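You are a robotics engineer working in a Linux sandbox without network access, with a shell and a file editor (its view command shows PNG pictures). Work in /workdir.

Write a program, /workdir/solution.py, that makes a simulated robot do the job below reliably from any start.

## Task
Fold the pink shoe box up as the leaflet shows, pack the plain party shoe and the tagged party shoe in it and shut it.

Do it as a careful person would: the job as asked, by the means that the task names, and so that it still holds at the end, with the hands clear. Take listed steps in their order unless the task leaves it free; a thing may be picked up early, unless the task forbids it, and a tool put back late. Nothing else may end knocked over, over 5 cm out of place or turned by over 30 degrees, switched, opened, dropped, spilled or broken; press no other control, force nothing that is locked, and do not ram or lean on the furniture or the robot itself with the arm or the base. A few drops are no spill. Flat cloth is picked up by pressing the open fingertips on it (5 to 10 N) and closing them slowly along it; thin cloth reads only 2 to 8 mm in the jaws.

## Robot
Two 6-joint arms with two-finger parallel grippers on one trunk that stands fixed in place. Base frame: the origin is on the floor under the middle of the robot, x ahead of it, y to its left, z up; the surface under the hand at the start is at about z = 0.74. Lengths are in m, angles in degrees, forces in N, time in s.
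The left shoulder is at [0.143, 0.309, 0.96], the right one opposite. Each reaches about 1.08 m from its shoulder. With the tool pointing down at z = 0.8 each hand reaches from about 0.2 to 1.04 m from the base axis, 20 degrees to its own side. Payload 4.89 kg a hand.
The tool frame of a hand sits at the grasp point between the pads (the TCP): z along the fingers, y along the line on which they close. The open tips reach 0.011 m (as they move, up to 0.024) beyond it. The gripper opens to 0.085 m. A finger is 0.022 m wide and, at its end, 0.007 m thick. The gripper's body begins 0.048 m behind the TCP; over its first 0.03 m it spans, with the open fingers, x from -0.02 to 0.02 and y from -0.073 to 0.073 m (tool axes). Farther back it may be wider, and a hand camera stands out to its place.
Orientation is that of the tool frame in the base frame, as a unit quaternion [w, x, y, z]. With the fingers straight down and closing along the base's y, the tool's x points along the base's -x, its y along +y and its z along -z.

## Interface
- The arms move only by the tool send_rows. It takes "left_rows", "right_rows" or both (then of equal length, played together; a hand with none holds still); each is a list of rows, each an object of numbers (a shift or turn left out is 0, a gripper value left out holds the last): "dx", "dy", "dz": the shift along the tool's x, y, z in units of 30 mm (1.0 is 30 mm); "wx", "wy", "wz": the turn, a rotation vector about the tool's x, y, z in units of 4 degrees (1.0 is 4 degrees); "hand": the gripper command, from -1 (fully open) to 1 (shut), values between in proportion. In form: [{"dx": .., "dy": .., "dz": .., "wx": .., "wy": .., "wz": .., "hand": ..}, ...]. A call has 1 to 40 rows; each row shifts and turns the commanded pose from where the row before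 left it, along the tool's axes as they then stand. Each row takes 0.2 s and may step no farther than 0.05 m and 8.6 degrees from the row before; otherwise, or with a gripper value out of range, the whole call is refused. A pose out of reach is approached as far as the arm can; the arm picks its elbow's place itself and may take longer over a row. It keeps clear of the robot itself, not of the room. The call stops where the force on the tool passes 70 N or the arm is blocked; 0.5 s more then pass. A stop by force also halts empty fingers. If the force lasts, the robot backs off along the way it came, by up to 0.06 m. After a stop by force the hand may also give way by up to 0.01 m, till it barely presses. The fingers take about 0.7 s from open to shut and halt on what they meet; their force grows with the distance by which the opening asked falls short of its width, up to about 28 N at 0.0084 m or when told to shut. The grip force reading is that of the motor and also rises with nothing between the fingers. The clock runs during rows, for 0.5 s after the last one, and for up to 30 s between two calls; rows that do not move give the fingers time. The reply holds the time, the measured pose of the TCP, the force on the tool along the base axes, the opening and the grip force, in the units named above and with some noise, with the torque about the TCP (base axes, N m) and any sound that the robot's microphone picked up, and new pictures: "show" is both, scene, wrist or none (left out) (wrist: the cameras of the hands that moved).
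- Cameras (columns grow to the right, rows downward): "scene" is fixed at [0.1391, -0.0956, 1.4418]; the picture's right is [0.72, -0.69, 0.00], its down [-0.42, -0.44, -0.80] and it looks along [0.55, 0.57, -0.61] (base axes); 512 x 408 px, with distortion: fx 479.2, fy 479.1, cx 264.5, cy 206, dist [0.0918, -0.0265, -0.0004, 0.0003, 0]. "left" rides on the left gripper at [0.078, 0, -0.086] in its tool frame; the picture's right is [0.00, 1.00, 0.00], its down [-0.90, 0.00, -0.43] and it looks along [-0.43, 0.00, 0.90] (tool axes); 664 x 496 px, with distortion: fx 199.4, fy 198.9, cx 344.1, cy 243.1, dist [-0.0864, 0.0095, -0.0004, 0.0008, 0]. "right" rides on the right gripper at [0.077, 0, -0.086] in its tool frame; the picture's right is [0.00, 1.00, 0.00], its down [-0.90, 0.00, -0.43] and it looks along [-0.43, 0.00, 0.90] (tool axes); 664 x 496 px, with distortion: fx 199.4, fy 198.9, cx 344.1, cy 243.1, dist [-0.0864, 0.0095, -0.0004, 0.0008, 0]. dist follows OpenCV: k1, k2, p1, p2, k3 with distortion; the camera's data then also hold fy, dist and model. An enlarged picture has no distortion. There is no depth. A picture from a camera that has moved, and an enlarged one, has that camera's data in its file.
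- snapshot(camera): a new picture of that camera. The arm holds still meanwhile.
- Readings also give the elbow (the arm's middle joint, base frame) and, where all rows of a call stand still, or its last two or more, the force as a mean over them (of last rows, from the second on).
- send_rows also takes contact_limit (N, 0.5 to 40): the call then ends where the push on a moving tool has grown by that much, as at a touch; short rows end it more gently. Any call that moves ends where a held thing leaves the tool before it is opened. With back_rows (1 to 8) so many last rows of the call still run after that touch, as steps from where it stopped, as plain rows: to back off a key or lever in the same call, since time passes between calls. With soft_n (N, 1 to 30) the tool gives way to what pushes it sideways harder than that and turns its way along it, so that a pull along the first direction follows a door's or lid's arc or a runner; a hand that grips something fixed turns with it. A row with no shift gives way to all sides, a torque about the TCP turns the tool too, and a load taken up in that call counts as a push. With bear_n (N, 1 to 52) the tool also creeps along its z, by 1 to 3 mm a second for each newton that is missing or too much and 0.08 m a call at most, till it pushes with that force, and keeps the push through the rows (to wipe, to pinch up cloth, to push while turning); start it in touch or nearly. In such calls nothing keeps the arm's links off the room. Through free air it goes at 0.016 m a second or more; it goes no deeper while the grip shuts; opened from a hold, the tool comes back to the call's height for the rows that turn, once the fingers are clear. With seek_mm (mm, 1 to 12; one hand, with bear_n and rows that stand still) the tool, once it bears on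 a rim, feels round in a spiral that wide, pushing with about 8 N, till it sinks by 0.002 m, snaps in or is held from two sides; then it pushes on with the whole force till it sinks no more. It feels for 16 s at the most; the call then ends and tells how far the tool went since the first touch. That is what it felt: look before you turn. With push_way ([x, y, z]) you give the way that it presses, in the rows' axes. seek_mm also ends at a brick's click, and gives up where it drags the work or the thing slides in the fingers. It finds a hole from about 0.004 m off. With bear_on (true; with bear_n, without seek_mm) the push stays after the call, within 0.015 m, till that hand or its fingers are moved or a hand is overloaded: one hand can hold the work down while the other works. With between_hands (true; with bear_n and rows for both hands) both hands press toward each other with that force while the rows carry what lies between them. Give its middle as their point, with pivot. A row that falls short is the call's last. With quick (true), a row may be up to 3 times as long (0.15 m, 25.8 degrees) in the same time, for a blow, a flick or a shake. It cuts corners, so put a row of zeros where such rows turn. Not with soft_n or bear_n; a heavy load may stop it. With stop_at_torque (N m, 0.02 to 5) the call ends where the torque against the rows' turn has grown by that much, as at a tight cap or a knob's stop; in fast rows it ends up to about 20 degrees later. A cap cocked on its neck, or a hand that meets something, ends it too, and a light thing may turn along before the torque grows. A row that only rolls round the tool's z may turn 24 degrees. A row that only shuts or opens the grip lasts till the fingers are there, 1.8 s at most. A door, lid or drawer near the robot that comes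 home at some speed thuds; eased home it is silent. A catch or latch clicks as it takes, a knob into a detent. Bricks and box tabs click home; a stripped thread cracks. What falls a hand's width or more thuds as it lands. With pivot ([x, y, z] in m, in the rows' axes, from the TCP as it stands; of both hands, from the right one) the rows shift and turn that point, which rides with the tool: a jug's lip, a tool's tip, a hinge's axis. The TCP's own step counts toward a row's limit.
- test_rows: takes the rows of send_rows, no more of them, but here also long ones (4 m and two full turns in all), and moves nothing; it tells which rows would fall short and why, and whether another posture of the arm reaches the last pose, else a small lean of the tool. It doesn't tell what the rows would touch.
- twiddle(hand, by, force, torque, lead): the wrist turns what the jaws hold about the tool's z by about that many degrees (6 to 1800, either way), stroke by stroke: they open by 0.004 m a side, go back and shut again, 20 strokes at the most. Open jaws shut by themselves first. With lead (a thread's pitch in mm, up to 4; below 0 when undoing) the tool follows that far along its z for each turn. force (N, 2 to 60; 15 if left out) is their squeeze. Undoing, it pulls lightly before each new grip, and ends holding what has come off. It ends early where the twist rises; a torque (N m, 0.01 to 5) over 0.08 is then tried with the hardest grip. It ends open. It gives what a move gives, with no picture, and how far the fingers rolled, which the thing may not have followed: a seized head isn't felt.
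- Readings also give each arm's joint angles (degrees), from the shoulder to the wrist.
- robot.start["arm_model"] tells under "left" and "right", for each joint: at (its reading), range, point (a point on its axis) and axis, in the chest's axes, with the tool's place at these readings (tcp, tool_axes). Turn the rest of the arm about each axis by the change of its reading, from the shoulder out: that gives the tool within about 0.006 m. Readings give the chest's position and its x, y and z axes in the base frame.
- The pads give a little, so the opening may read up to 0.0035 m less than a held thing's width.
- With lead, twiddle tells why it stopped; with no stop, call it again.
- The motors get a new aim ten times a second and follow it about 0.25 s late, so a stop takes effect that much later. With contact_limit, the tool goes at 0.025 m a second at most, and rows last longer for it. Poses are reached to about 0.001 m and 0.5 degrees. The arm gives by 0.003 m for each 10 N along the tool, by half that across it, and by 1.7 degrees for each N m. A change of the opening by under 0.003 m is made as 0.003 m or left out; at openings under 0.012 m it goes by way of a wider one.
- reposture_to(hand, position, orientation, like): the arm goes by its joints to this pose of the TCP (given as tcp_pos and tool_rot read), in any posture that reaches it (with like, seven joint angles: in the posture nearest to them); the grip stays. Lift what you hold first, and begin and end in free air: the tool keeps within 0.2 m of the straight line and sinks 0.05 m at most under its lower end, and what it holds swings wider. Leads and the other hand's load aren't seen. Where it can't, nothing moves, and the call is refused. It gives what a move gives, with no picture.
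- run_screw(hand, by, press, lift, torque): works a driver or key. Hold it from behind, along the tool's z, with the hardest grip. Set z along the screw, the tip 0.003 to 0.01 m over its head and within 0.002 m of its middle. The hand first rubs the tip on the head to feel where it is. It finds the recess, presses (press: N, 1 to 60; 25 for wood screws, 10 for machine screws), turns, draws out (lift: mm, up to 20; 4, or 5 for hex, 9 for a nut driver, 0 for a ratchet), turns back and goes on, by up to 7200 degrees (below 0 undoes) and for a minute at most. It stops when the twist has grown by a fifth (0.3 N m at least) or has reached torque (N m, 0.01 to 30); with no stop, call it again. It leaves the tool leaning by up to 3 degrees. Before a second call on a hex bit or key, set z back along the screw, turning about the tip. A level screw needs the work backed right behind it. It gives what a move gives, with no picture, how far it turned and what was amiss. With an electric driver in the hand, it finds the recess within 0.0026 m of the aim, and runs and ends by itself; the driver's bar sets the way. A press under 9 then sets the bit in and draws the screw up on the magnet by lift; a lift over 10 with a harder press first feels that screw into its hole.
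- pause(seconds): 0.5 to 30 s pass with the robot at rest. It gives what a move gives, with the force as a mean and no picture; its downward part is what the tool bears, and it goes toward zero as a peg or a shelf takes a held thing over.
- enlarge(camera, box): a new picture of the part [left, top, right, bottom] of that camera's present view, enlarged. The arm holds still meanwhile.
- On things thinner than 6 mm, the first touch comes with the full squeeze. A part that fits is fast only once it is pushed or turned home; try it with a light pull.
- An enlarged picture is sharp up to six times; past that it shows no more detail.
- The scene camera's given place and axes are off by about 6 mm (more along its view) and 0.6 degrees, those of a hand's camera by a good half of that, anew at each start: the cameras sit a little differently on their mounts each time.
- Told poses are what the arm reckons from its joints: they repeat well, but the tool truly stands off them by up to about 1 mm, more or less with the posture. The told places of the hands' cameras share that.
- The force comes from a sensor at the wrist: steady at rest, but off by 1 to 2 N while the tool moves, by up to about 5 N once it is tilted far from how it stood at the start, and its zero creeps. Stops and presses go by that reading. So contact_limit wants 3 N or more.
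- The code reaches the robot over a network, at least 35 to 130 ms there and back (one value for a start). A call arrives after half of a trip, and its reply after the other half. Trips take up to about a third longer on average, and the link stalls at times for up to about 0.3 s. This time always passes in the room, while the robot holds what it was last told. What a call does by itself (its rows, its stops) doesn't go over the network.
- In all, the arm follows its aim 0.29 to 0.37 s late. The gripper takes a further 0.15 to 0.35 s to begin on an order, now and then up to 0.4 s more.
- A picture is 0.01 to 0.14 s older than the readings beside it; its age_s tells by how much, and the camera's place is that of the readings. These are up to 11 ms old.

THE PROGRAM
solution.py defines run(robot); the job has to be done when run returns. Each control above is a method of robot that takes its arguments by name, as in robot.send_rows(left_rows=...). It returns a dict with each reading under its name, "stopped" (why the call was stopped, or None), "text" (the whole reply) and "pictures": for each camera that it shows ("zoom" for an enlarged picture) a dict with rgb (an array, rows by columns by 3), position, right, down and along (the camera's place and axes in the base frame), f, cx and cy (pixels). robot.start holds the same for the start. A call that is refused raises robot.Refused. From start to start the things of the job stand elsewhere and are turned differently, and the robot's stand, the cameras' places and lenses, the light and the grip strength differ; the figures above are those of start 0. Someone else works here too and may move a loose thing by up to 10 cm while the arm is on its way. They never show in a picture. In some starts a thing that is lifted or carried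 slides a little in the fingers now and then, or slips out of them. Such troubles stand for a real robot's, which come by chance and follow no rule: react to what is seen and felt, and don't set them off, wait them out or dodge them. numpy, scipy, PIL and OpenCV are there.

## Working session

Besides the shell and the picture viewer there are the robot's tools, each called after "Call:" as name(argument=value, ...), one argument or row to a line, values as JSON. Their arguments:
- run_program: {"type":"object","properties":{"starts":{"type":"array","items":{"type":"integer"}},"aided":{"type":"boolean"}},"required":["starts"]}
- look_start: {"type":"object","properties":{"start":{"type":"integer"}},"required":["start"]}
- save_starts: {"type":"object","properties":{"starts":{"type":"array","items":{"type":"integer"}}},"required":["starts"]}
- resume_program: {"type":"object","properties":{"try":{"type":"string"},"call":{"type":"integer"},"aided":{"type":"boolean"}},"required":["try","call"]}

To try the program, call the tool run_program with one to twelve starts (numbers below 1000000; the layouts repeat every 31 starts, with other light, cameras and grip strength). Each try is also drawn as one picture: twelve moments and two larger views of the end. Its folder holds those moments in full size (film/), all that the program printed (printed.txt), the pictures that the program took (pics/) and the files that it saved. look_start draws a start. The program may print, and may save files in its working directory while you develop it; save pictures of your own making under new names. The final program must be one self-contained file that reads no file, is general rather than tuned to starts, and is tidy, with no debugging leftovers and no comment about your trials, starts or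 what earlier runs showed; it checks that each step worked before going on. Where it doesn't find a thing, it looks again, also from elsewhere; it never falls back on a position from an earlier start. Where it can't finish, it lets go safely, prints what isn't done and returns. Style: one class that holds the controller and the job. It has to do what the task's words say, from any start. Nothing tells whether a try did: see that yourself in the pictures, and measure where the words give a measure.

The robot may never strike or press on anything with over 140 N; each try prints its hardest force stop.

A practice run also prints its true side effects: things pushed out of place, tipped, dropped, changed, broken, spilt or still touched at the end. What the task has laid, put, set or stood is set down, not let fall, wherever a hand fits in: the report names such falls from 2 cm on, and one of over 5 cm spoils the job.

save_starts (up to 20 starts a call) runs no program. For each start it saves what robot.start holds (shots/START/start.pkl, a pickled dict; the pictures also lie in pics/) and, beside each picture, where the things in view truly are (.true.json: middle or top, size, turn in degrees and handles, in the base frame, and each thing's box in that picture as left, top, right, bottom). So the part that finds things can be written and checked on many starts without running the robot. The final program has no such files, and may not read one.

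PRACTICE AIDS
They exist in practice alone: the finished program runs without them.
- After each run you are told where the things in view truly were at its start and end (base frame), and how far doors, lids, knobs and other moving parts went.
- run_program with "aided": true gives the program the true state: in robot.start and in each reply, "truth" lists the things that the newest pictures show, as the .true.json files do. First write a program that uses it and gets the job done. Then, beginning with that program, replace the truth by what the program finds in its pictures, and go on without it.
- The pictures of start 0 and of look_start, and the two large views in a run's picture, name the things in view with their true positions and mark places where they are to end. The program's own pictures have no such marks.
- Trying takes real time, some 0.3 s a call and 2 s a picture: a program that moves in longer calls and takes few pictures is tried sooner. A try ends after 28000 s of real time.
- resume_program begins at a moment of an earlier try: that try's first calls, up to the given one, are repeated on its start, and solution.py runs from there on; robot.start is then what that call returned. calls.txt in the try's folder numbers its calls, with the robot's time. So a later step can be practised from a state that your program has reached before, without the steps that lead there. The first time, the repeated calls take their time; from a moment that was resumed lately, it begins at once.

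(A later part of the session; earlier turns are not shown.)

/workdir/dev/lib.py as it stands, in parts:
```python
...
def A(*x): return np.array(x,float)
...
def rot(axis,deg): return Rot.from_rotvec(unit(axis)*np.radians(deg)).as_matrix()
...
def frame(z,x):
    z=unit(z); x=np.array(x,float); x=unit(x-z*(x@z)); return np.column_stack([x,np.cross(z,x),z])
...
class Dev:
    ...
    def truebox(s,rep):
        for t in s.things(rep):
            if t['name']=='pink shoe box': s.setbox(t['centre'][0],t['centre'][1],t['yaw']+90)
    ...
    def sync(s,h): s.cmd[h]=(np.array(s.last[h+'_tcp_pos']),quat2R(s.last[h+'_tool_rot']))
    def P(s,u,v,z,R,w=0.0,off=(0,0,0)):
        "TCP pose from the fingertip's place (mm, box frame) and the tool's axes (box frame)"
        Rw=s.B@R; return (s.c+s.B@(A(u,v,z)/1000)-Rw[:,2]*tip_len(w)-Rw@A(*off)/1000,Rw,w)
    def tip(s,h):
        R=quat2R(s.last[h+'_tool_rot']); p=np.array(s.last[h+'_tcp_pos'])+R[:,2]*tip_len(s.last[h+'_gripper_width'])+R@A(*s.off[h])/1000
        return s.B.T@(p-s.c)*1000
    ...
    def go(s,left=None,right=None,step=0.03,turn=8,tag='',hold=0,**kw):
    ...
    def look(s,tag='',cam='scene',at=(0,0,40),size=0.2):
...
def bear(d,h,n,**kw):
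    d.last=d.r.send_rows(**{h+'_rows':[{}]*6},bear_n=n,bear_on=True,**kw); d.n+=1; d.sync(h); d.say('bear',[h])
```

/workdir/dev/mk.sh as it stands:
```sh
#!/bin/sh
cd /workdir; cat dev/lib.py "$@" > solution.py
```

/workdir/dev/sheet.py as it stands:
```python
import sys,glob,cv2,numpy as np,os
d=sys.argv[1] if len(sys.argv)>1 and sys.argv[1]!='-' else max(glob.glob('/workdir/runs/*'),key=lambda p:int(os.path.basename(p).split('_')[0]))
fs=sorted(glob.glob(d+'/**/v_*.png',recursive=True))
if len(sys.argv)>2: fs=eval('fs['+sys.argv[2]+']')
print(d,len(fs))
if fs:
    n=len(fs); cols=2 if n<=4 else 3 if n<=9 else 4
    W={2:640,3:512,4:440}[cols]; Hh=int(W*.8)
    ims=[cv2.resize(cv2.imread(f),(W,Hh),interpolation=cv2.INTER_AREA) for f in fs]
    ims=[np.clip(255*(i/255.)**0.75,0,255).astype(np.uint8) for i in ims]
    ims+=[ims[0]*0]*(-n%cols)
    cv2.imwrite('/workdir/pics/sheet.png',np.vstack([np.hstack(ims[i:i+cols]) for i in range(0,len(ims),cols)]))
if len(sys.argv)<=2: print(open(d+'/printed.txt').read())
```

Call:
run_program(
  starts=[10],
  aided=true,
)

```text
start 10: the program ran to its end; ended at 22 s after 17 calls; force stops 0; side effects: shoebox is still touched; picture: runs/010_start10/film.png
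truly, at the start (base frame, m): pink shoe box middle [0.659, -0.012, 0.741], turned -126.0 degrees; plain party shoe middle [0.974, 0.12, 0.76], turned -64.0 degrees; pink shoe box inside top [0.663, -0.014, 0.743], turned -126.0 degrees; tagged party shoe middle [0.6, -0.288, 0.76], turned -12.0 degrees; pink shoe box left front ear middle [0.657, 0.157, 0.741], turned to -0.0 degrees (shut 90.0, open 0.0); pink shoe box right back ear middle [0.661, -0.18, 0.741], turned to 0.0 degrees (shut 90.0, open 0.0); pink shoe box right lid wing middle [0.753, -0.227, 0.741], turned to 0.0 degrees (shut 90.0, open 0.0); pink shoe box left inner wall middle [0.781, 0.159, 0.741], turned to 0.0 degrees (shut 90.0, open 0.0); pink shoe box left wall top middle [0.761, 0.131, 0.741], turned to 0.0 degrees (shut 90.0, open 0.0); pink shoe box right inner wall middle [0.538, -0.182, 0.741], turned to 0.0 degrees (shut 90.0, open 0.0); pink shoe box right wall top middle [0.558, -0.154, 0.741], turned to 0.0 degrees (shut 90.0, open 0.0); pink shoe box left outer wall middle [0.741, 0.102, 0.741], turned to 0.0 degrees (shut 90.0, open 0.0); pink shoe box right outer wall middle [0.578, -0.126, 0.741], turned to 0.0 degrees (shut 90.0, open 0.0); pink shoe box front wall middle [0.578, 0.047, 0.741], turned to 0.0 degrees (shut 90.0, open 0.0); pink shoe box back wall middle [0.741, -0.07, 0.741], turned to -0.0 degrees (shut 90.0, open 0.0); pink shoe box lid middle [0.822, -0.128, 0.741], turned to -0.0 degrees (shut 90.0, open 0.0)
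truly, at the end (base frame, m): pink shoe box middle [0.662, -0.013, 0.741], turned -125.0 degrees; plain party shoe middle [0.974, 0.12, 0.76], turned -64.0 degrees; pink shoe box inside top [0.666, -0.015, 0.743], turned -125.0 degrees; tagged party shoe middle [0.6, -0.288, 0.76], turned -12.0 degrees; pink shoe box back wall middle [0.744, -0.071, 0.741], turned to 0.0 degrees (shut 90.0, open 0.0); pink shoe box front wall middle [0.583, 0.043, 0.755], turned to 26.1 degrees (shut 90.0, open 0.0); pink shoe box right back ear middle [0.665, -0.181, 0.742], turned to 0.0 degrees (shut 90.0, open 0.0); pink shoe box right outer wall middle [0.581, -0.127, 0.742], turned to 0.1 degrees (shut 90.0, open 0.0); pink shoe box right front ear middle [0.505, -0.068, 0.755], turned to 0.0 degrees (shut 90.0, open 0.0); pink shoe box lid middle [0.825, -0.128, 0.742], turned to -0.0 degrees (shut 90.0, open 0.0); pink shoe box right wall top middle [0.561, -0.156, 0.742], turned to -0.0 degrees (shut 90.0, open 0.0); pink shoe box left back ear middle [0.822, 0.041, 0.742], turned to 0.0 degrees (shut 90.0, open 0.0); pink shoe box right lid wing middle [0.757, -0.228, 0.742], turned to 0.0 degrees (shut 90.0, open 0.0); pink shoe box left outer wall middle [0.743, 0.102, 0.742], turned to 0.0 degrees (shut 90.0, open 0.0); pink shoe box right inner wall middle [0.542, -0.184, 0.742], turned to -0.0 degrees (shut 90.0, open 0.0); pink shoe box left front ear middle [0.662, 0.154, 0.755], turned to -0.0 degrees (shut 90.0, open 0.0)
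truly, parts that move: pink shoe box left front ear turns from 90 (shut) to 0 (open) degrees: -0 at the start, -0 to -0 on the way, -0 at the end; pink shoe box right back ear turns from 90 (shut) to 0 (open) degrees: 0 at the start, 0 to 0 on the way, 0 at the end; pink shoe box right lid wing turns from 90 (shut) to 0 (open) degrees: 0 at the start, 0 to 0 on the way, 0 at the end; pink shoe box left inner wall turns from 90 (shut) to 0 (open) degrees: 0 at the start, 0 to 0 on the way, 0 at the end; pink shoe box left wall top turns from 90 (shut) to 0 (open) degrees: 0 at the start, 0 to 0 on the way, 0 at the end; pink shoe box right inner wall turns from 90 (shut) to 0 (open) degrees: 0 at the start, 0 to 0 on the way, -0 at the end; pink shoe box right wall top turns from 90 (shut) to 0 (open) degrees: 0 at the start, 0 to 0 on the way, -0 at the end; pink shoe box left outer wall turns from 90 (shut) to 0 (open) degrees: 0 at the start, 0 to 0 on the way, 0 at the end
[1] 2.7 above | l tip [-138.3  -30.4   60. ] F [-0.   0.2  0.3] w 0.0 err [-0.4 -0.5 -0. ] | r tip [ 38.8 -29.9  59.7] F [-0.9 -0.1  0.5] w 0.0 err [-1.2  0.1 -0.3]
[2] 3.8  | l tip [-136.5  -29.9    8.3] F [-0.2  0.1  0.2] w 0.0 err [-0.6  0.1  0.3] | r tip [ 39.7 -29.8   6.2] F [-0.9 -0.   0.3] w 0.0 err [-0.3  0.2  0.2]
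[3] 5.7 bear | r tip [ 39.8 -29.7   3. ] F [-7.1 -6.7 28.4] w 0.0 err [0. 0. 0.]
[4] 7.7 touch | l tip [-136.7  -30.2    0.2] F [ 0.1 -0.   0.3] w 0.0 err [0. 0. 0.] STOP stopped in row 7 (left hand): the force on the tool changed by as much as was asked; the commanded pose now lies on the row's line, as far along as the tool got
[5] 10.0 push | l tip [-130.   -29.8   -0.1] F [-11.7   0.1   5.5] w 0.0 err [-3.7  0.1  0.4]
[5] 10.0  | r tip [ 41.3 -29.2   3. ] F [-3.6 -6.2 28.1] w 0.0 err [1.4 0.5 0. ]
[6] 11.9 a10 | l tip [-128.7  -29.7    7. ] F [-11.    1.   -1.5] w 0.0 err [-3.2  0.3 -2.8]
    TRUTH 10 box [2. 1. 1.] yaw -125.0 tilt 0 FW=6 BW=0 RFE=0 RBE=0 ROW=0 L=-0 RWT=-0 LFE=0 LBE=0 RLW=0 LOW=0 RIW=-0
[8] 13.9 a20 | l tip [-126.6  -30.    16.9] F [-10.9   1.   -2.4] w 0.0 err [-3.8 -0.1 -2.8]
    TRUTH 20 box [3. 1. 1.] yaw -125.0 tilt 0 FW=15 BW=0 RBE=0 RFE=0 ROW=0 L=-0 RWT=-0 LFE=0 LBE=0 RLW=0 LOW=0 RIW=-0
[10] 16.0 a30 | l tip [-122.9  -29.9   26.3] F [-12.2   1.3  -0.2] w 0.0 err [-4.4  0.1 -2.7]
    TRUTH 30 box [3. 1. 1.] yaw -125.0 tilt 0 FW=24 BW=0 RBE=0 RFE=0 ROW=0 L=-0 RWT=-0 LFE=0 LBE=0 RLW=0 LOW=0 RIW=-0
[12] 18.0 a45 | l tip [-113.   -29.8   41.7] F [-13.6   0.3   5.7] w 0.0 err [-3.9  0.2  0.5]
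    TRUTH 45 box [3. 1. 1.] yaw -125.0 tilt 0 FW=41 BW=0 RBE=0 RFE=0 ROW=0 L=-0 RWT=-0 LFE=-0 LBE=0 RLW=0 LOW=0 RIW=-0
[14] 20.0 a60 | l tip [-99.1 -29.5  53.7] F [-11.6   1.6  10.5] w 0.0 err [-2.4  0.3  3. ]
    TRUTH 60 box [3. 1. 1.] yaw -125.0 tilt 0 BW=0 FW=58 RBE=0 RFE=0 ROW=0 L=-0 RWT=-0 LFE=-0 LBE=0 RLW=0 LOW=0 RIW=-0
[16] 22.1 off | l tip [-149.   -29.9   60. ] F [ 0.2 -0.1 -0.1] w 0.0 err [ 1.  0. -0.]
    TRUTH off box [3. 1. 1.] yaw -125.0 tilt 0 BW=0 FW=26 RBE=0 ROW=0 RFE=0 L=-0 RWT=-0 LBE=0 RLW=0 LOW=0 RIW=-0 LFE=-0
```

```bash
cd /workdir; cat > dev/e8.py <<'E'
def run(robot):
    d=Dev(robot,(0.662,-0.013,-35.3))
    RL=frame(rot([0,1,0],-30)@D,[0,-1,0]); w=0.0; off=(0,-4,0); d.off['left']=off
    L=lambda u,z,R=RL:d.P(u,-30,z,R,w,off)
    def arc(a,r=50):
        t=np.radians(a); return L(-69-r*np.cos(t)-1.3*np.sin(t),1.3+r*np.sin(t)-1.3*np.cos(t))
    d.go(left=L(-150,60)); d.go(left=L(-140,14)); d.go(left=arc(15),step=0.01)
    cur=15
    for top in (75,90,105,120,135,150):
        d.go(left=[arc(a) for a in np.arange(cur+7.5,top+1,7.5)],hold=2,tag=f'a{top}'); d.look(str(top),'right')
        cur=top-52.5
        d.go(left=[arc(a) for a in np.arange(top-7.5,cur-1,-7.5)],hold=2,tag=f'back'); d.look('rel','right')
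    robot.pause(seconds=20); d.look('later','right')
E
dev/mk.sh dev/e8.py
```

```text
(no output)
```

Call:
resume_program(
  try="010_start10",
  call=17,
  aided=true,
)

```text
start 10: the program ran to its end; ended at 83 s after 29 calls; force stops 0; side effects: shoebox is still touched; shoebox front is still touched; picture: runs/011_start10/film.png
truly, at the start (base frame, m): pink shoe box middle [0.659, -0.012, 0.741], turned -126.0 degrees; plain party shoe middle [0.974, 0.12, 0.76], turned -64.0 degrees; pink shoe box inside top [0.663, -0.014, 0.743], turned -126.0 degrees; tagged party shoe middle [0.6, -0.288, 0.76], turned -12.0 degrees; pink shoe box left front ear middle [0.657, 0.157, 0.741], turned to -0.0 degrees (shut 90.0, open 0.0); pink shoe box right back ear middle [0.661, -0.18, 0.741], turned to 0.0 degrees (shut 90.0, open 0.0); pink shoe box right lid wing middle [0.753, -0.227, 0.741], turned to 0.0 degrees (shut 90.0, open 0.0); pink shoe box left inner wall middle [0.781, 0.159, 0.741], turned to 0.0 degrees (shut 90.0, open 0.0); pink shoe box left wall top middle [0.761, 0.131, 0.741], turned to 0.0 degrees (shut 90.0, open 0.0); pink shoe box right inner wall middle [0.538, -0.182, 0.741], turned to 0.0 degrees (shut 90.0, open 0.0); pink shoe box right wall top middle [0.558, -0.154, 0.741], turned to 0.0 degrees (shut 90.0, open 0.0); pink shoe box left outer wall middle [0.741, 0.102, 0.741], turned to 0.0 degrees (shut 90.0, open 0.0); pink shoe box right outer wall middle [0.578, -0.126, 0.741], turned to 0.0 degrees (shut 90.0, open 0.0); pink shoe box front wall middle [0.578, 0.047, 0.741], turned to 0.0 degrees (shut 90.0, open 0.0); pink shoe box back wall middle [0.741, -0.07, 0.741], turned to -0.0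 degrees (shut 90.0, open 0.0); pink shoe box lid middle [0.822, -0.128, 0.741], turned to -0.0 degrees (shut 90.0, open 0.0)
truly, at the end (base frame, m): pink shoe box middle [0.662, -0.013, 0.741], turned -125.0 degrees; plain party shoe middle [0.974, 0.12, 0.76], turned -64.0 degrees; pink shoe box inside top [0.666, -0.015, 0.743], turned -125.0 degrees; tagged party shoe middle [0.6, -0.288, 0.76], turned -12.0 degrees; pink shoe box front wall middle [0.61, 0.025, 0.772], turned to 98.6 degrees (shut 90.0, open 0.0); pink shoe box back wall middle [0.745, -0.071, 0.741], turned to 0.0 degrees (shut 90.0, open 0.0); pink shoe box right front ear middle [0.528, -0.084, 0.772], turned to -7.3 degrees (shut 90.0, open 0.0); pink shoe box right back ear middle [0.665, -0.181, 0.742], turned to 0.0 degrees (shut 90.0, open 0.0); pink shoe box right outer wall middle [0.582, -0.127, 0.742], turned to 0.0 degrees (shut 90.0, open 0.0); pink shoe box lid middle [0.825, -0.128, 0.742], turned to -0.0 degrees (shut 90.0, open 0.0); pink shoe box right wall top middle [0.561, -0.155, 0.742], turned to -0.0 degrees (shut 90.0, open 0.0); pink shoe box left front ear middle [0.685, 0.138, 0.772], turned to -7.3 degrees (shut 90.0, open 0.0); pink shoe box left back ear middle [0.822, 0.041, 0.742], turned to 0.0 degrees (shut 90.0, open 0.0); pink shoe box right lid wing middle [0.757, -0.227, 0.742], turned to 0.0 degrees (shut 90.0, open 0.0); pink shoe box left outer wall middle [0.743, 0.102, 0.742], turned to 0.0 degrees (shut 90.0, open 0.0); pink shoe box right inner wall middle [0.542, -0.183, 0.742], turned to -0.0 degrees (shut 90.0, open 0.0)
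truly, parts that move: pink shoe box left front ear turns from 90 (shut) to 0 (open) degrees: -0 at the start, -21.6 to -0 on the way, -7.3 at the end; pink shoe box right back ear turns from 90 (shut) to 0 (open) degrees: 0 at the start, 0 to 0 on the way, 0 at the end; pink shoe box right lid wing turns from 90 (shut) to 0 (open) degrees: 0 at the start, 0 to 0 on the way, 0 at the end; pink shoe box left inner wall turns from 90 (shut) to 0 (open) degrees: 0 at the start, 0 to 0 on the way, 0 at the end; pink shoe box left wall top turns from 90 (shut) to 0 (open) degrees: 0 at the start, 0 to 0 on the way, 0 at the end; pink shoe box right inner wall turns from 90 (shut) to 0 (open) degrees: 0 at the start, 0 to 0 on the way, -0 at the end; pink shoe box right wall top turns from 90 (shut) to 0 (open) degrees: 0 at the start, 0 to 0 on the way, -0 at the end; pink shoe box left outer wall turns from 90 (shut) to 0 (open) degrees: 0 at the start, 0 to 0 on the way, 0 at the end
E=0 RBE=0 ROW=0 L=-0 RWT=-0 LFE=-0 LBE=0 RLW=0 LOW=0 RIW=-0
[6] 33.0 back | l tip [-116.3  -29.8   18.8] F [-0.4  1.2 -0.2] w 0.0 err [-0.6  0.2 -0.4]
    TRUTH rel box [0. 0. 1.] yaw -125.0 tilt 0 FW=39 BW=0 RFE=0 RBE=0 ROW=0 L=-0 RWT=-0 LFE=-0 LBE=0 RLW=0 LOW=0 RIW=-0
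[8] 36.1 a90 | l tip [-71.8 -29.6  50.3] F [-3.8  0.7 -0.8] w 0.0 err [-1.5  0.4 -0.9]
    TRUTH 90 box [0. 0. 1.] yaw -125.0 tilt 0 FW=91 BW=0 RFE=0 RBE=0 ROW=0 L=-0 RWT=-0 LFE=-0 LBE=0 RLW=0 LOW=0 RIW=-0
[10] 38.7 back | l tip [-110.1  -29.7   30.6] F [-0.   1.1  0.2] w 0.0 err [-0.6  0.3 -0.1]
    TRUTH rel box [0. 0. 1.] yaw -125.0 tilt 0 FW=50 BW=0 RFE=0 RBE=0 ROW=0 L=-0 RWT=-0 LFE=-0 LBE=0 RLW=0 LOW=0 RIW=-0
[12] 41.7 a105 | l tip [-58.6 -29.3  49.1] F [-4.4  1.4 -0.8] w 0.0 err [-1.2  0.7 -0.7]
    TRUTH 105 box [0. 0. 1.] yaw -125.0 tilt 0 FW=104 BW=0 RFE=0 RBE=0 ROW=0 L=-0 RWT=-0 LFE=-0 LBE=0 RLW=0 LOW=0 RIW=-0
[14] 44.4 back | l tip [-101.2  -29.8   40.1] F [-0.3  1.4  0.3] w 0.0 err [-0.7  0.1 -0.1]
    TRUTH rel box [0. 0. 1.] yaw -125.0 tilt 0 FW=61 BW=0 RFE=0 RBE=0 ROW=0 L=-0 RWT=-0 LFE=-0 LBE=0 RLW=0 LOW=0 RIW=-0
[16] 47.4 a120 | l tip [-46.7 -29.1  45.1] F [-4.5  1.   0.5] w 0.0 err [-1.5  0.8 -0.1]
    TRUTH 120 box [0. 0. 1.] yaw -125.0 tilt 0 FW=118 BW=0 RFE=0 RBE=0 ROW=0 L=-0 RWT=-0 LFE=-0 LBE=0 RLW=0 LOW=0 RIW=-0
[18] 50.9 back | l tip [-89.8 -29.5  46. ] F [-0.9  0.7  0.5] w 0.0 err [-0.4  0.5 -1. ]
    TRUTH rel box [0. 0. 1.] yaw -125.0 tilt 0 FW=73 BW=0 RFE=0 RBE=0 ROW=0 L=-0 RWT=-0 LFE=-0 LBE=0 RLW=0 LOW=0 RIW=-0
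[20] 53.9 a135 | l tip [-35.  -29.1  37.7] F [-4.3  2.   1.7] w 0.0 err [-0.4  0.8  0.1]
    TRUTH 135 box [0. 0. 1.] yaw -125.0 tilt 0 FW=134 BW=0 RFE=-0 RBE=0 ROW=0 L=-0 RWT=-0 LFE=-0 LBE=0 RLW=0 LOW=0 RIW=-0
[22] 56.5 back | l tip [-76.8 -29.1  49.8] F [-0.6  0.9  0.2] w 0.0 err [ 0.   0.9 -0.9]
    TRUTH rel box [0. 0. 1.] yaw -125.0 tilt 0 FW=86 BW=0 RFE=-0 RBE=0 ROW=0 L=-0 RWT=-0 LFE=-0 LBE=0 RLW=0 LOW=0 RIW=-0
[24] 59.6 a150 | l tip [-29.2 -29.   30.4] F [-10.1   0.9   9.8] w 0.0 err [-2.9  1.   3. ]
    TRUTH 150 box [0. 0. 1.] yaw -125.0 tilt 0 FW=145 BW=0 RFE=-22 RBE=0 ROW=0 L=-0 RWT=-0 LFE=-22 LBE=0 RLW=0 LOW=0 RIW=-0
[26] 62.2 back | l tip [-64.2 -29.3  50.3] F [-0.9  0.6 -0.3] w 0.0 err [-0.4  0.7 -0.8]
    TRUTH rel box [0. 0. 1.] yaw -125.0 tilt 0 FW=99 BW=0 RFE=-7 RBE=0 ROW=0 L=-0 RWT=-0 LFE=-7 LBE=0 RLW=0 LOW=0 RIW=-0
    TRUTH later box [0. 0. 1.] yaw -125.0 tilt 0 FW=99 BW=0 RFE=-7 RBE=0 ROW=0 L=-0 RWT=-0 LFE=-7 LBE=0 RLW=0 LOW=0 RIW=-0
```

```bash
cd /workdir
cat >> dev/lib.py <<'E'
def T(lu=0,lv=0,cam=180):
    "tool axes: back end leaning lu, lv degrees toward +u, +v; camera toward azimuth cam"
    R=frame(D,[np.cos(np.radians(cam)),np.sin(np.radians(cam)),0]); n=np.hypot(lu,lv)
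    return rot([-lv,lu,0],n)@R if n else R
def hold(d,h,u,v,R,n=20,z0=None):
    if z0: d.go(**{h:d.P(u,v,z0,R)})
    d.go(**{h:d.P(u,v,10,R)},step=0.015 if z0 else 0.03)
    bear(d,h,n,push_way=[float(x) for x in R.T@D])
def rise(d,h,dz,**kw):
    d.sync(h); p,R=d.cmd[h]; d.go(**{h:(p+A(0,0,dz/1000),R,d.w[h])},**kw)
def rebox(d,tag='rebox',cam='scene'):
    d.truebox(d.look(tag,cam))
sin=lambda a:np.sin(np.radians(a)); cos=lambda a:np.cos(np.radians(a))
E
cat > dev/e9.py <<'E'
def run(robot):
    d=Dev(robot)
    RH=T(0,-30,180); RL=T(0.5,0,180); off=(-11,0,0); d.off['left']=off
    L=lambda u,z,R=RL:d.P(u,-30,z,R,0,off)
    d.go(left=L(-138,60),right=d.P(10,-30,60,RH))
    d.go(left=L(-137,8)); hold(d,'right',10,-30,RH,25)
    d.go(left=L(-137,-5),step=0.002,contact_limit=3,tag='touch')
    z0=d.tip('left')[2]
    d.go(left=L(-127,z0-0.5),hold=2,step=0.002,tag=f'push')
    ue=d.tip('left')[0]; uh=ue+63; r=uh+127
    arc=lambda a:L(uh-(r+a/30)*cos(a),z0-0.5+(r+a/30)*sin(a))
    d.go(left=[arc(a) for a in np.linspace(0,69,24)[1:]],hold=2,tag=f'lifted')
    d.go(left=L(-135,52),step=0.005); rise(d,'right',50); rebox(d)
    RP=T(-35,0,180); d.off['left']=(0,0,0)
    d.go(left=d.P(-135,-30,70,RL)); RW=T(0,-55,90)
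    d.go(left=d.P(-108,-30,50,RP),right=d.P(100,-170,120,T(0,-40,180)))
    d.go(left=[d.P(-69-48*cos(a),-30,48*sin(a)+9,RP) for a in (40,30,20,10,0)],step=0.005,hold=2,tag='seesaw')
    d.look('seesaw'); d.look('l','left'); d.look('r','right')
E
dev/mk.sh dev/e9.py
```

```text
(no output)
```

Call:
run_program(
  starts=[10],
  aided=true,
)

```text
start 10: the program ran to its end; ended at 28 s after 16 calls; force stops 0; side effects: shoebox front is still touched; picture: runs/012_start10/film.png
truly, at the start (base frame, m): pink shoe box middle [0.659, -0.012, 0.741], turned -126.0 degrees; plain party shoe middle [0.974, 0.12, 0.76], turned -64.0 degrees; pink shoe box inside top [0.663, -0.014, 0.743], turned -126.0 degrees; tagged party shoe middle [0.6, -0.288, 0.76], turned -12.0 degrees; pink shoe box left front ear middle [0.657, 0.157, 0.741], turned to -0.0 degrees (shut 90.0, open 0.0); pink shoe box right back ear middle [0.661, -0.18, 0.741], turned to 0.0 degrees (shut 90.0, open 0.0); pink shoe box right lid wing middle [0.753, -0.227, 0.741], turned to 0.0 degrees (shut 90.0, open 0.0); pink shoe box left inner wall middle [0.781, 0.159, 0.741], turned to 0.0 degrees (shut 90.0, open 0.0); pink shoe box left wall top middle [0.761, 0.131, 0.741], turned to 0.0 degrees (shut 90.0, open 0.0); pink shoe box right inner wall middle [0.538, -0.182, 0.741], turned to 0.0 degrees (shut 90.0, open 0.0); pink shoe box right wall top middle [0.558, -0.154, 0.741], turned to 0.0 degrees (shut 90.0, open 0.0); pink shoe box left outer wall middle [0.741, 0.102, 0.741], turned to 0.0 degrees (shut 90.0, open 0.0); pink shoe box right outer wall middle [0.578, -0.126, 0.741], turned to 0.0 degrees (shut 90.0, open 0.0); pink shoe box front wall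 middle [0.578, 0.047, 0.741], turned to 0.0 degrees (shut 90.0, open 0.0); pink shoe box back wall middle [0.741, -0.07, 0.741], turned to -0.0 degrees (shut 90.0, open 0.0); pink shoe box lid middle [0.822, -0.128, 0.741], turned to -0.0 degrees (shut 90.0, open 0.0)
truly, at the end (base frame, m): pink shoe box middle [0.661, -0.012, 0.742], turned -126.0 degrees; plain party shoe middle [0.974, 0.12, 0.76], turned -64.0 degrees; pink shoe box inside top [0.664, -0.015, 0.743], turned -126.0 degrees; tagged party shoe middle [0.6, -0.288, 0.76], turned -12.0 degrees; pink shoe box front wall middle [0.58, 0.046, 0.742], turned to -0.0 degrees (shut 90.0, open 0.0); pink shoe box right front ear middle [0.501, -0.065, 0.742], turned to 0.0 degrees (shut 90.0, open 0.0); pink shoe box right back ear middle [0.663, -0.181, 0.742], turned to 0.0 degrees (shut 90.0, open 0.0); pink shoe box right wall top middle [0.559, -0.155, 0.742], turned to -0.0 degrees (shut 90.0, open 0.0); pink shoe box right inner wall middle [0.54, -0.183, 0.742], turned to -0.0 degrees (shut 90.0, open 0.0); pink shoe box right outer wall middle [0.58, -0.126, 0.742], turned to 0.1 degrees (shut 90.0, open 0.0); pink shoe box left front ear middle [0.659, 0.156, 0.742], turned to 0.0 degrees (shut 90.0, open 0.0); pink shoe box right lid wing middle [0.755, -0.228, 0.742], turned to 0.0 degrees (shut 90.0, open 0.0); pink shoe box left outer wall middle [0.743, 0.102, 0.742], turned to 0.1 degrees (shut 90.0, open 0.0); pink shoe box back wall middle [0.743, -0.071, 0.742], turned to 0.0 degrees (shut 90.0, open 0.0); pink shoe box left wall top middle [0.763, 0.13, 0.742], turned to -0.0 degrees (shut 90.0, open 0.0); pink shoe box lid middle [0.823, -0.128, 0.741], turned to 0.0 degrees (shut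 90.0, open 0.0)
truly, parts that move: pink shoe box left front ear turns from 90 (shut) to 0 (open) degrees: -0 at the start, -0 to -0 on the way, 0 at the end; pink shoe box right back ear turns from 90 (shut) to 0 (open) degrees: 0 at the start, 0 to 0 on the way, 0 at the end; pink shoe box right lid wing turns from 90 (shut) to 0 (open) degrees: 0 at the start, 0 to 0 on the way, 0 at the end; pink shoe box left inner wall turns from 90 (shut) to 0 (open) degrees: 0 at the start, 0 to 0 on the way, 0 at the end; pink shoe box left wall top turns from 90 (shut) to 0 (open) degrees: 0 at the start, 0 to 0 on the way, -0 at the end; pink shoe box right inner wall turns from 90 (shut) to 0 (open) degrees: 0 at the start, 0 to 0 on the way, -0 at the end; pink shoe box right wall top turns from 90 (shut) to 0 (open) degrees: 0 at the start, 0 to 0 on the way, -0 at the end; pink shoe box left outer wall turns from 90 (shut) to 0 (open) degrees: 0 at the start, 0 to 0.1 on the way, 0.1 at the end
[1] 2.8  | l tip [-138.1  -30.4   60. ] F [0.1 0.6 0.3] w 0.0 err [-0.2 -0.4 -0.1] | r tip [  9.5 -30.   59.9] F [-0.4 -1.  -0.8] w 0.0 err [-0.5  0.  -0.1]
[2] 3.9  | l tip [-137.4  -29.7    8.1] F [-0.1  0.2  0.4] w 0.0 err [-0.5  0.3  0.1]
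[3] 5.0  | r tip [ 10.1 -29.8   9.3] F [-0.4 -0.7  0. ] w 0.0 err [ 0.1  0.1 -0.7]
[4] 6.9 bear | r tip [ 10.1 -29.4   3.3] F [-3.9 -5.3 24.4] w 0.0 err [0. 0. 0.]
[5] 8.9 touch | l tip [-137.8  -30.4    0.3] F [0.  0.3 0.4] w 0.0 err [0. 0. 0.] STOP stopped in row 7 (left hand): the force on the tool changed by as much as was asked; the commanded pose now lies on the row's line, as far along as the tool got
[6] 11.2 push | l tip [-130.1  -29.1   -0.2] F [-10.5  -0.1   4.9] w 0.0 err [-2.9  0.8  0.1]
[7] 16.9 lifted | l tip [-89.5 -29.4  56.8] F [-0.4 -0.  -0.2] w 0.0 err [-0.1  0.6 -1.1]
[8] 19.6  | l tip [-134.8  -29.9   51.3] F [0.8 0.4 0. ] w 0.0 err [ 0.1  0.2 -0.7]
[9] 20.7  | r tip [ 10.  -29.   39.7] F [ 0.9 -0.6 -1.2] w 0.0 err [ -1.5   0.9 -13.2]
    TRUTH rebox box [2. 1. 1.] yaw -126.0 tilt 0 FW=0 ROW=0 BW=0 RFE=0 RBE=0 RWT=-0 RIW=-0 LFE=0 LOW=0 L=0 LBE=0 RLW=0
[11] 21.8  | l tip [-134.7  -29.1   69.7] F [-0.3 -0.2 -0.3] w 0.0 err [ 0.3  0.9 -0.3]
[12] 23.9  | l tip [-107.4  -28.9   49.8] F [-0.4  0.8  0.4] w 0.0 err [ 0.6  1.1 -0.2] | r tip [  98.4 -168.2  109. ] F [ 0.1 -0.6 -0.8] w 0.0 err [ -1.5   2.1 -10.8]
[13] 27.2 seesaw | l tip [-116.5  -28.9    9.2] F [-0.2  2.2  2.9] w 0.0 err [0.6 1.1 0.2]
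    TRUTH seesaw box [0. 0. 2.] yaw -126.0 tilt 0 FW=-0 RFE=0 RBE=0 RWT=-0 RIW=-0 ROW=0 LFE=0 RLW=0 LOW=0 BW=0 LWT=-0 L=0
    TRUTH l box [0. 0. 2.] yaw -126.0 tilt 0 FW=-0 RFE=0 RBE=0 RWT=-0 RIW=-0 ROW=0 LFE=0 RLW=0 LOW=0 BW=0 LWT=-0 L=0
    TRUTH r box [0. 0. 2.] yaw -126.0 tilt 0 FW=-0 RFE=0 RBE=0 RWT=-0 RIW=-0 ROW=0 LFE=0 RLW=0 LOW=0 BW=0 LWT=-0 L=0
```

```bash
cd /workdir; python3 dev/sheet.py - :
```

```text
/workdir/runs/012_start10 4
```

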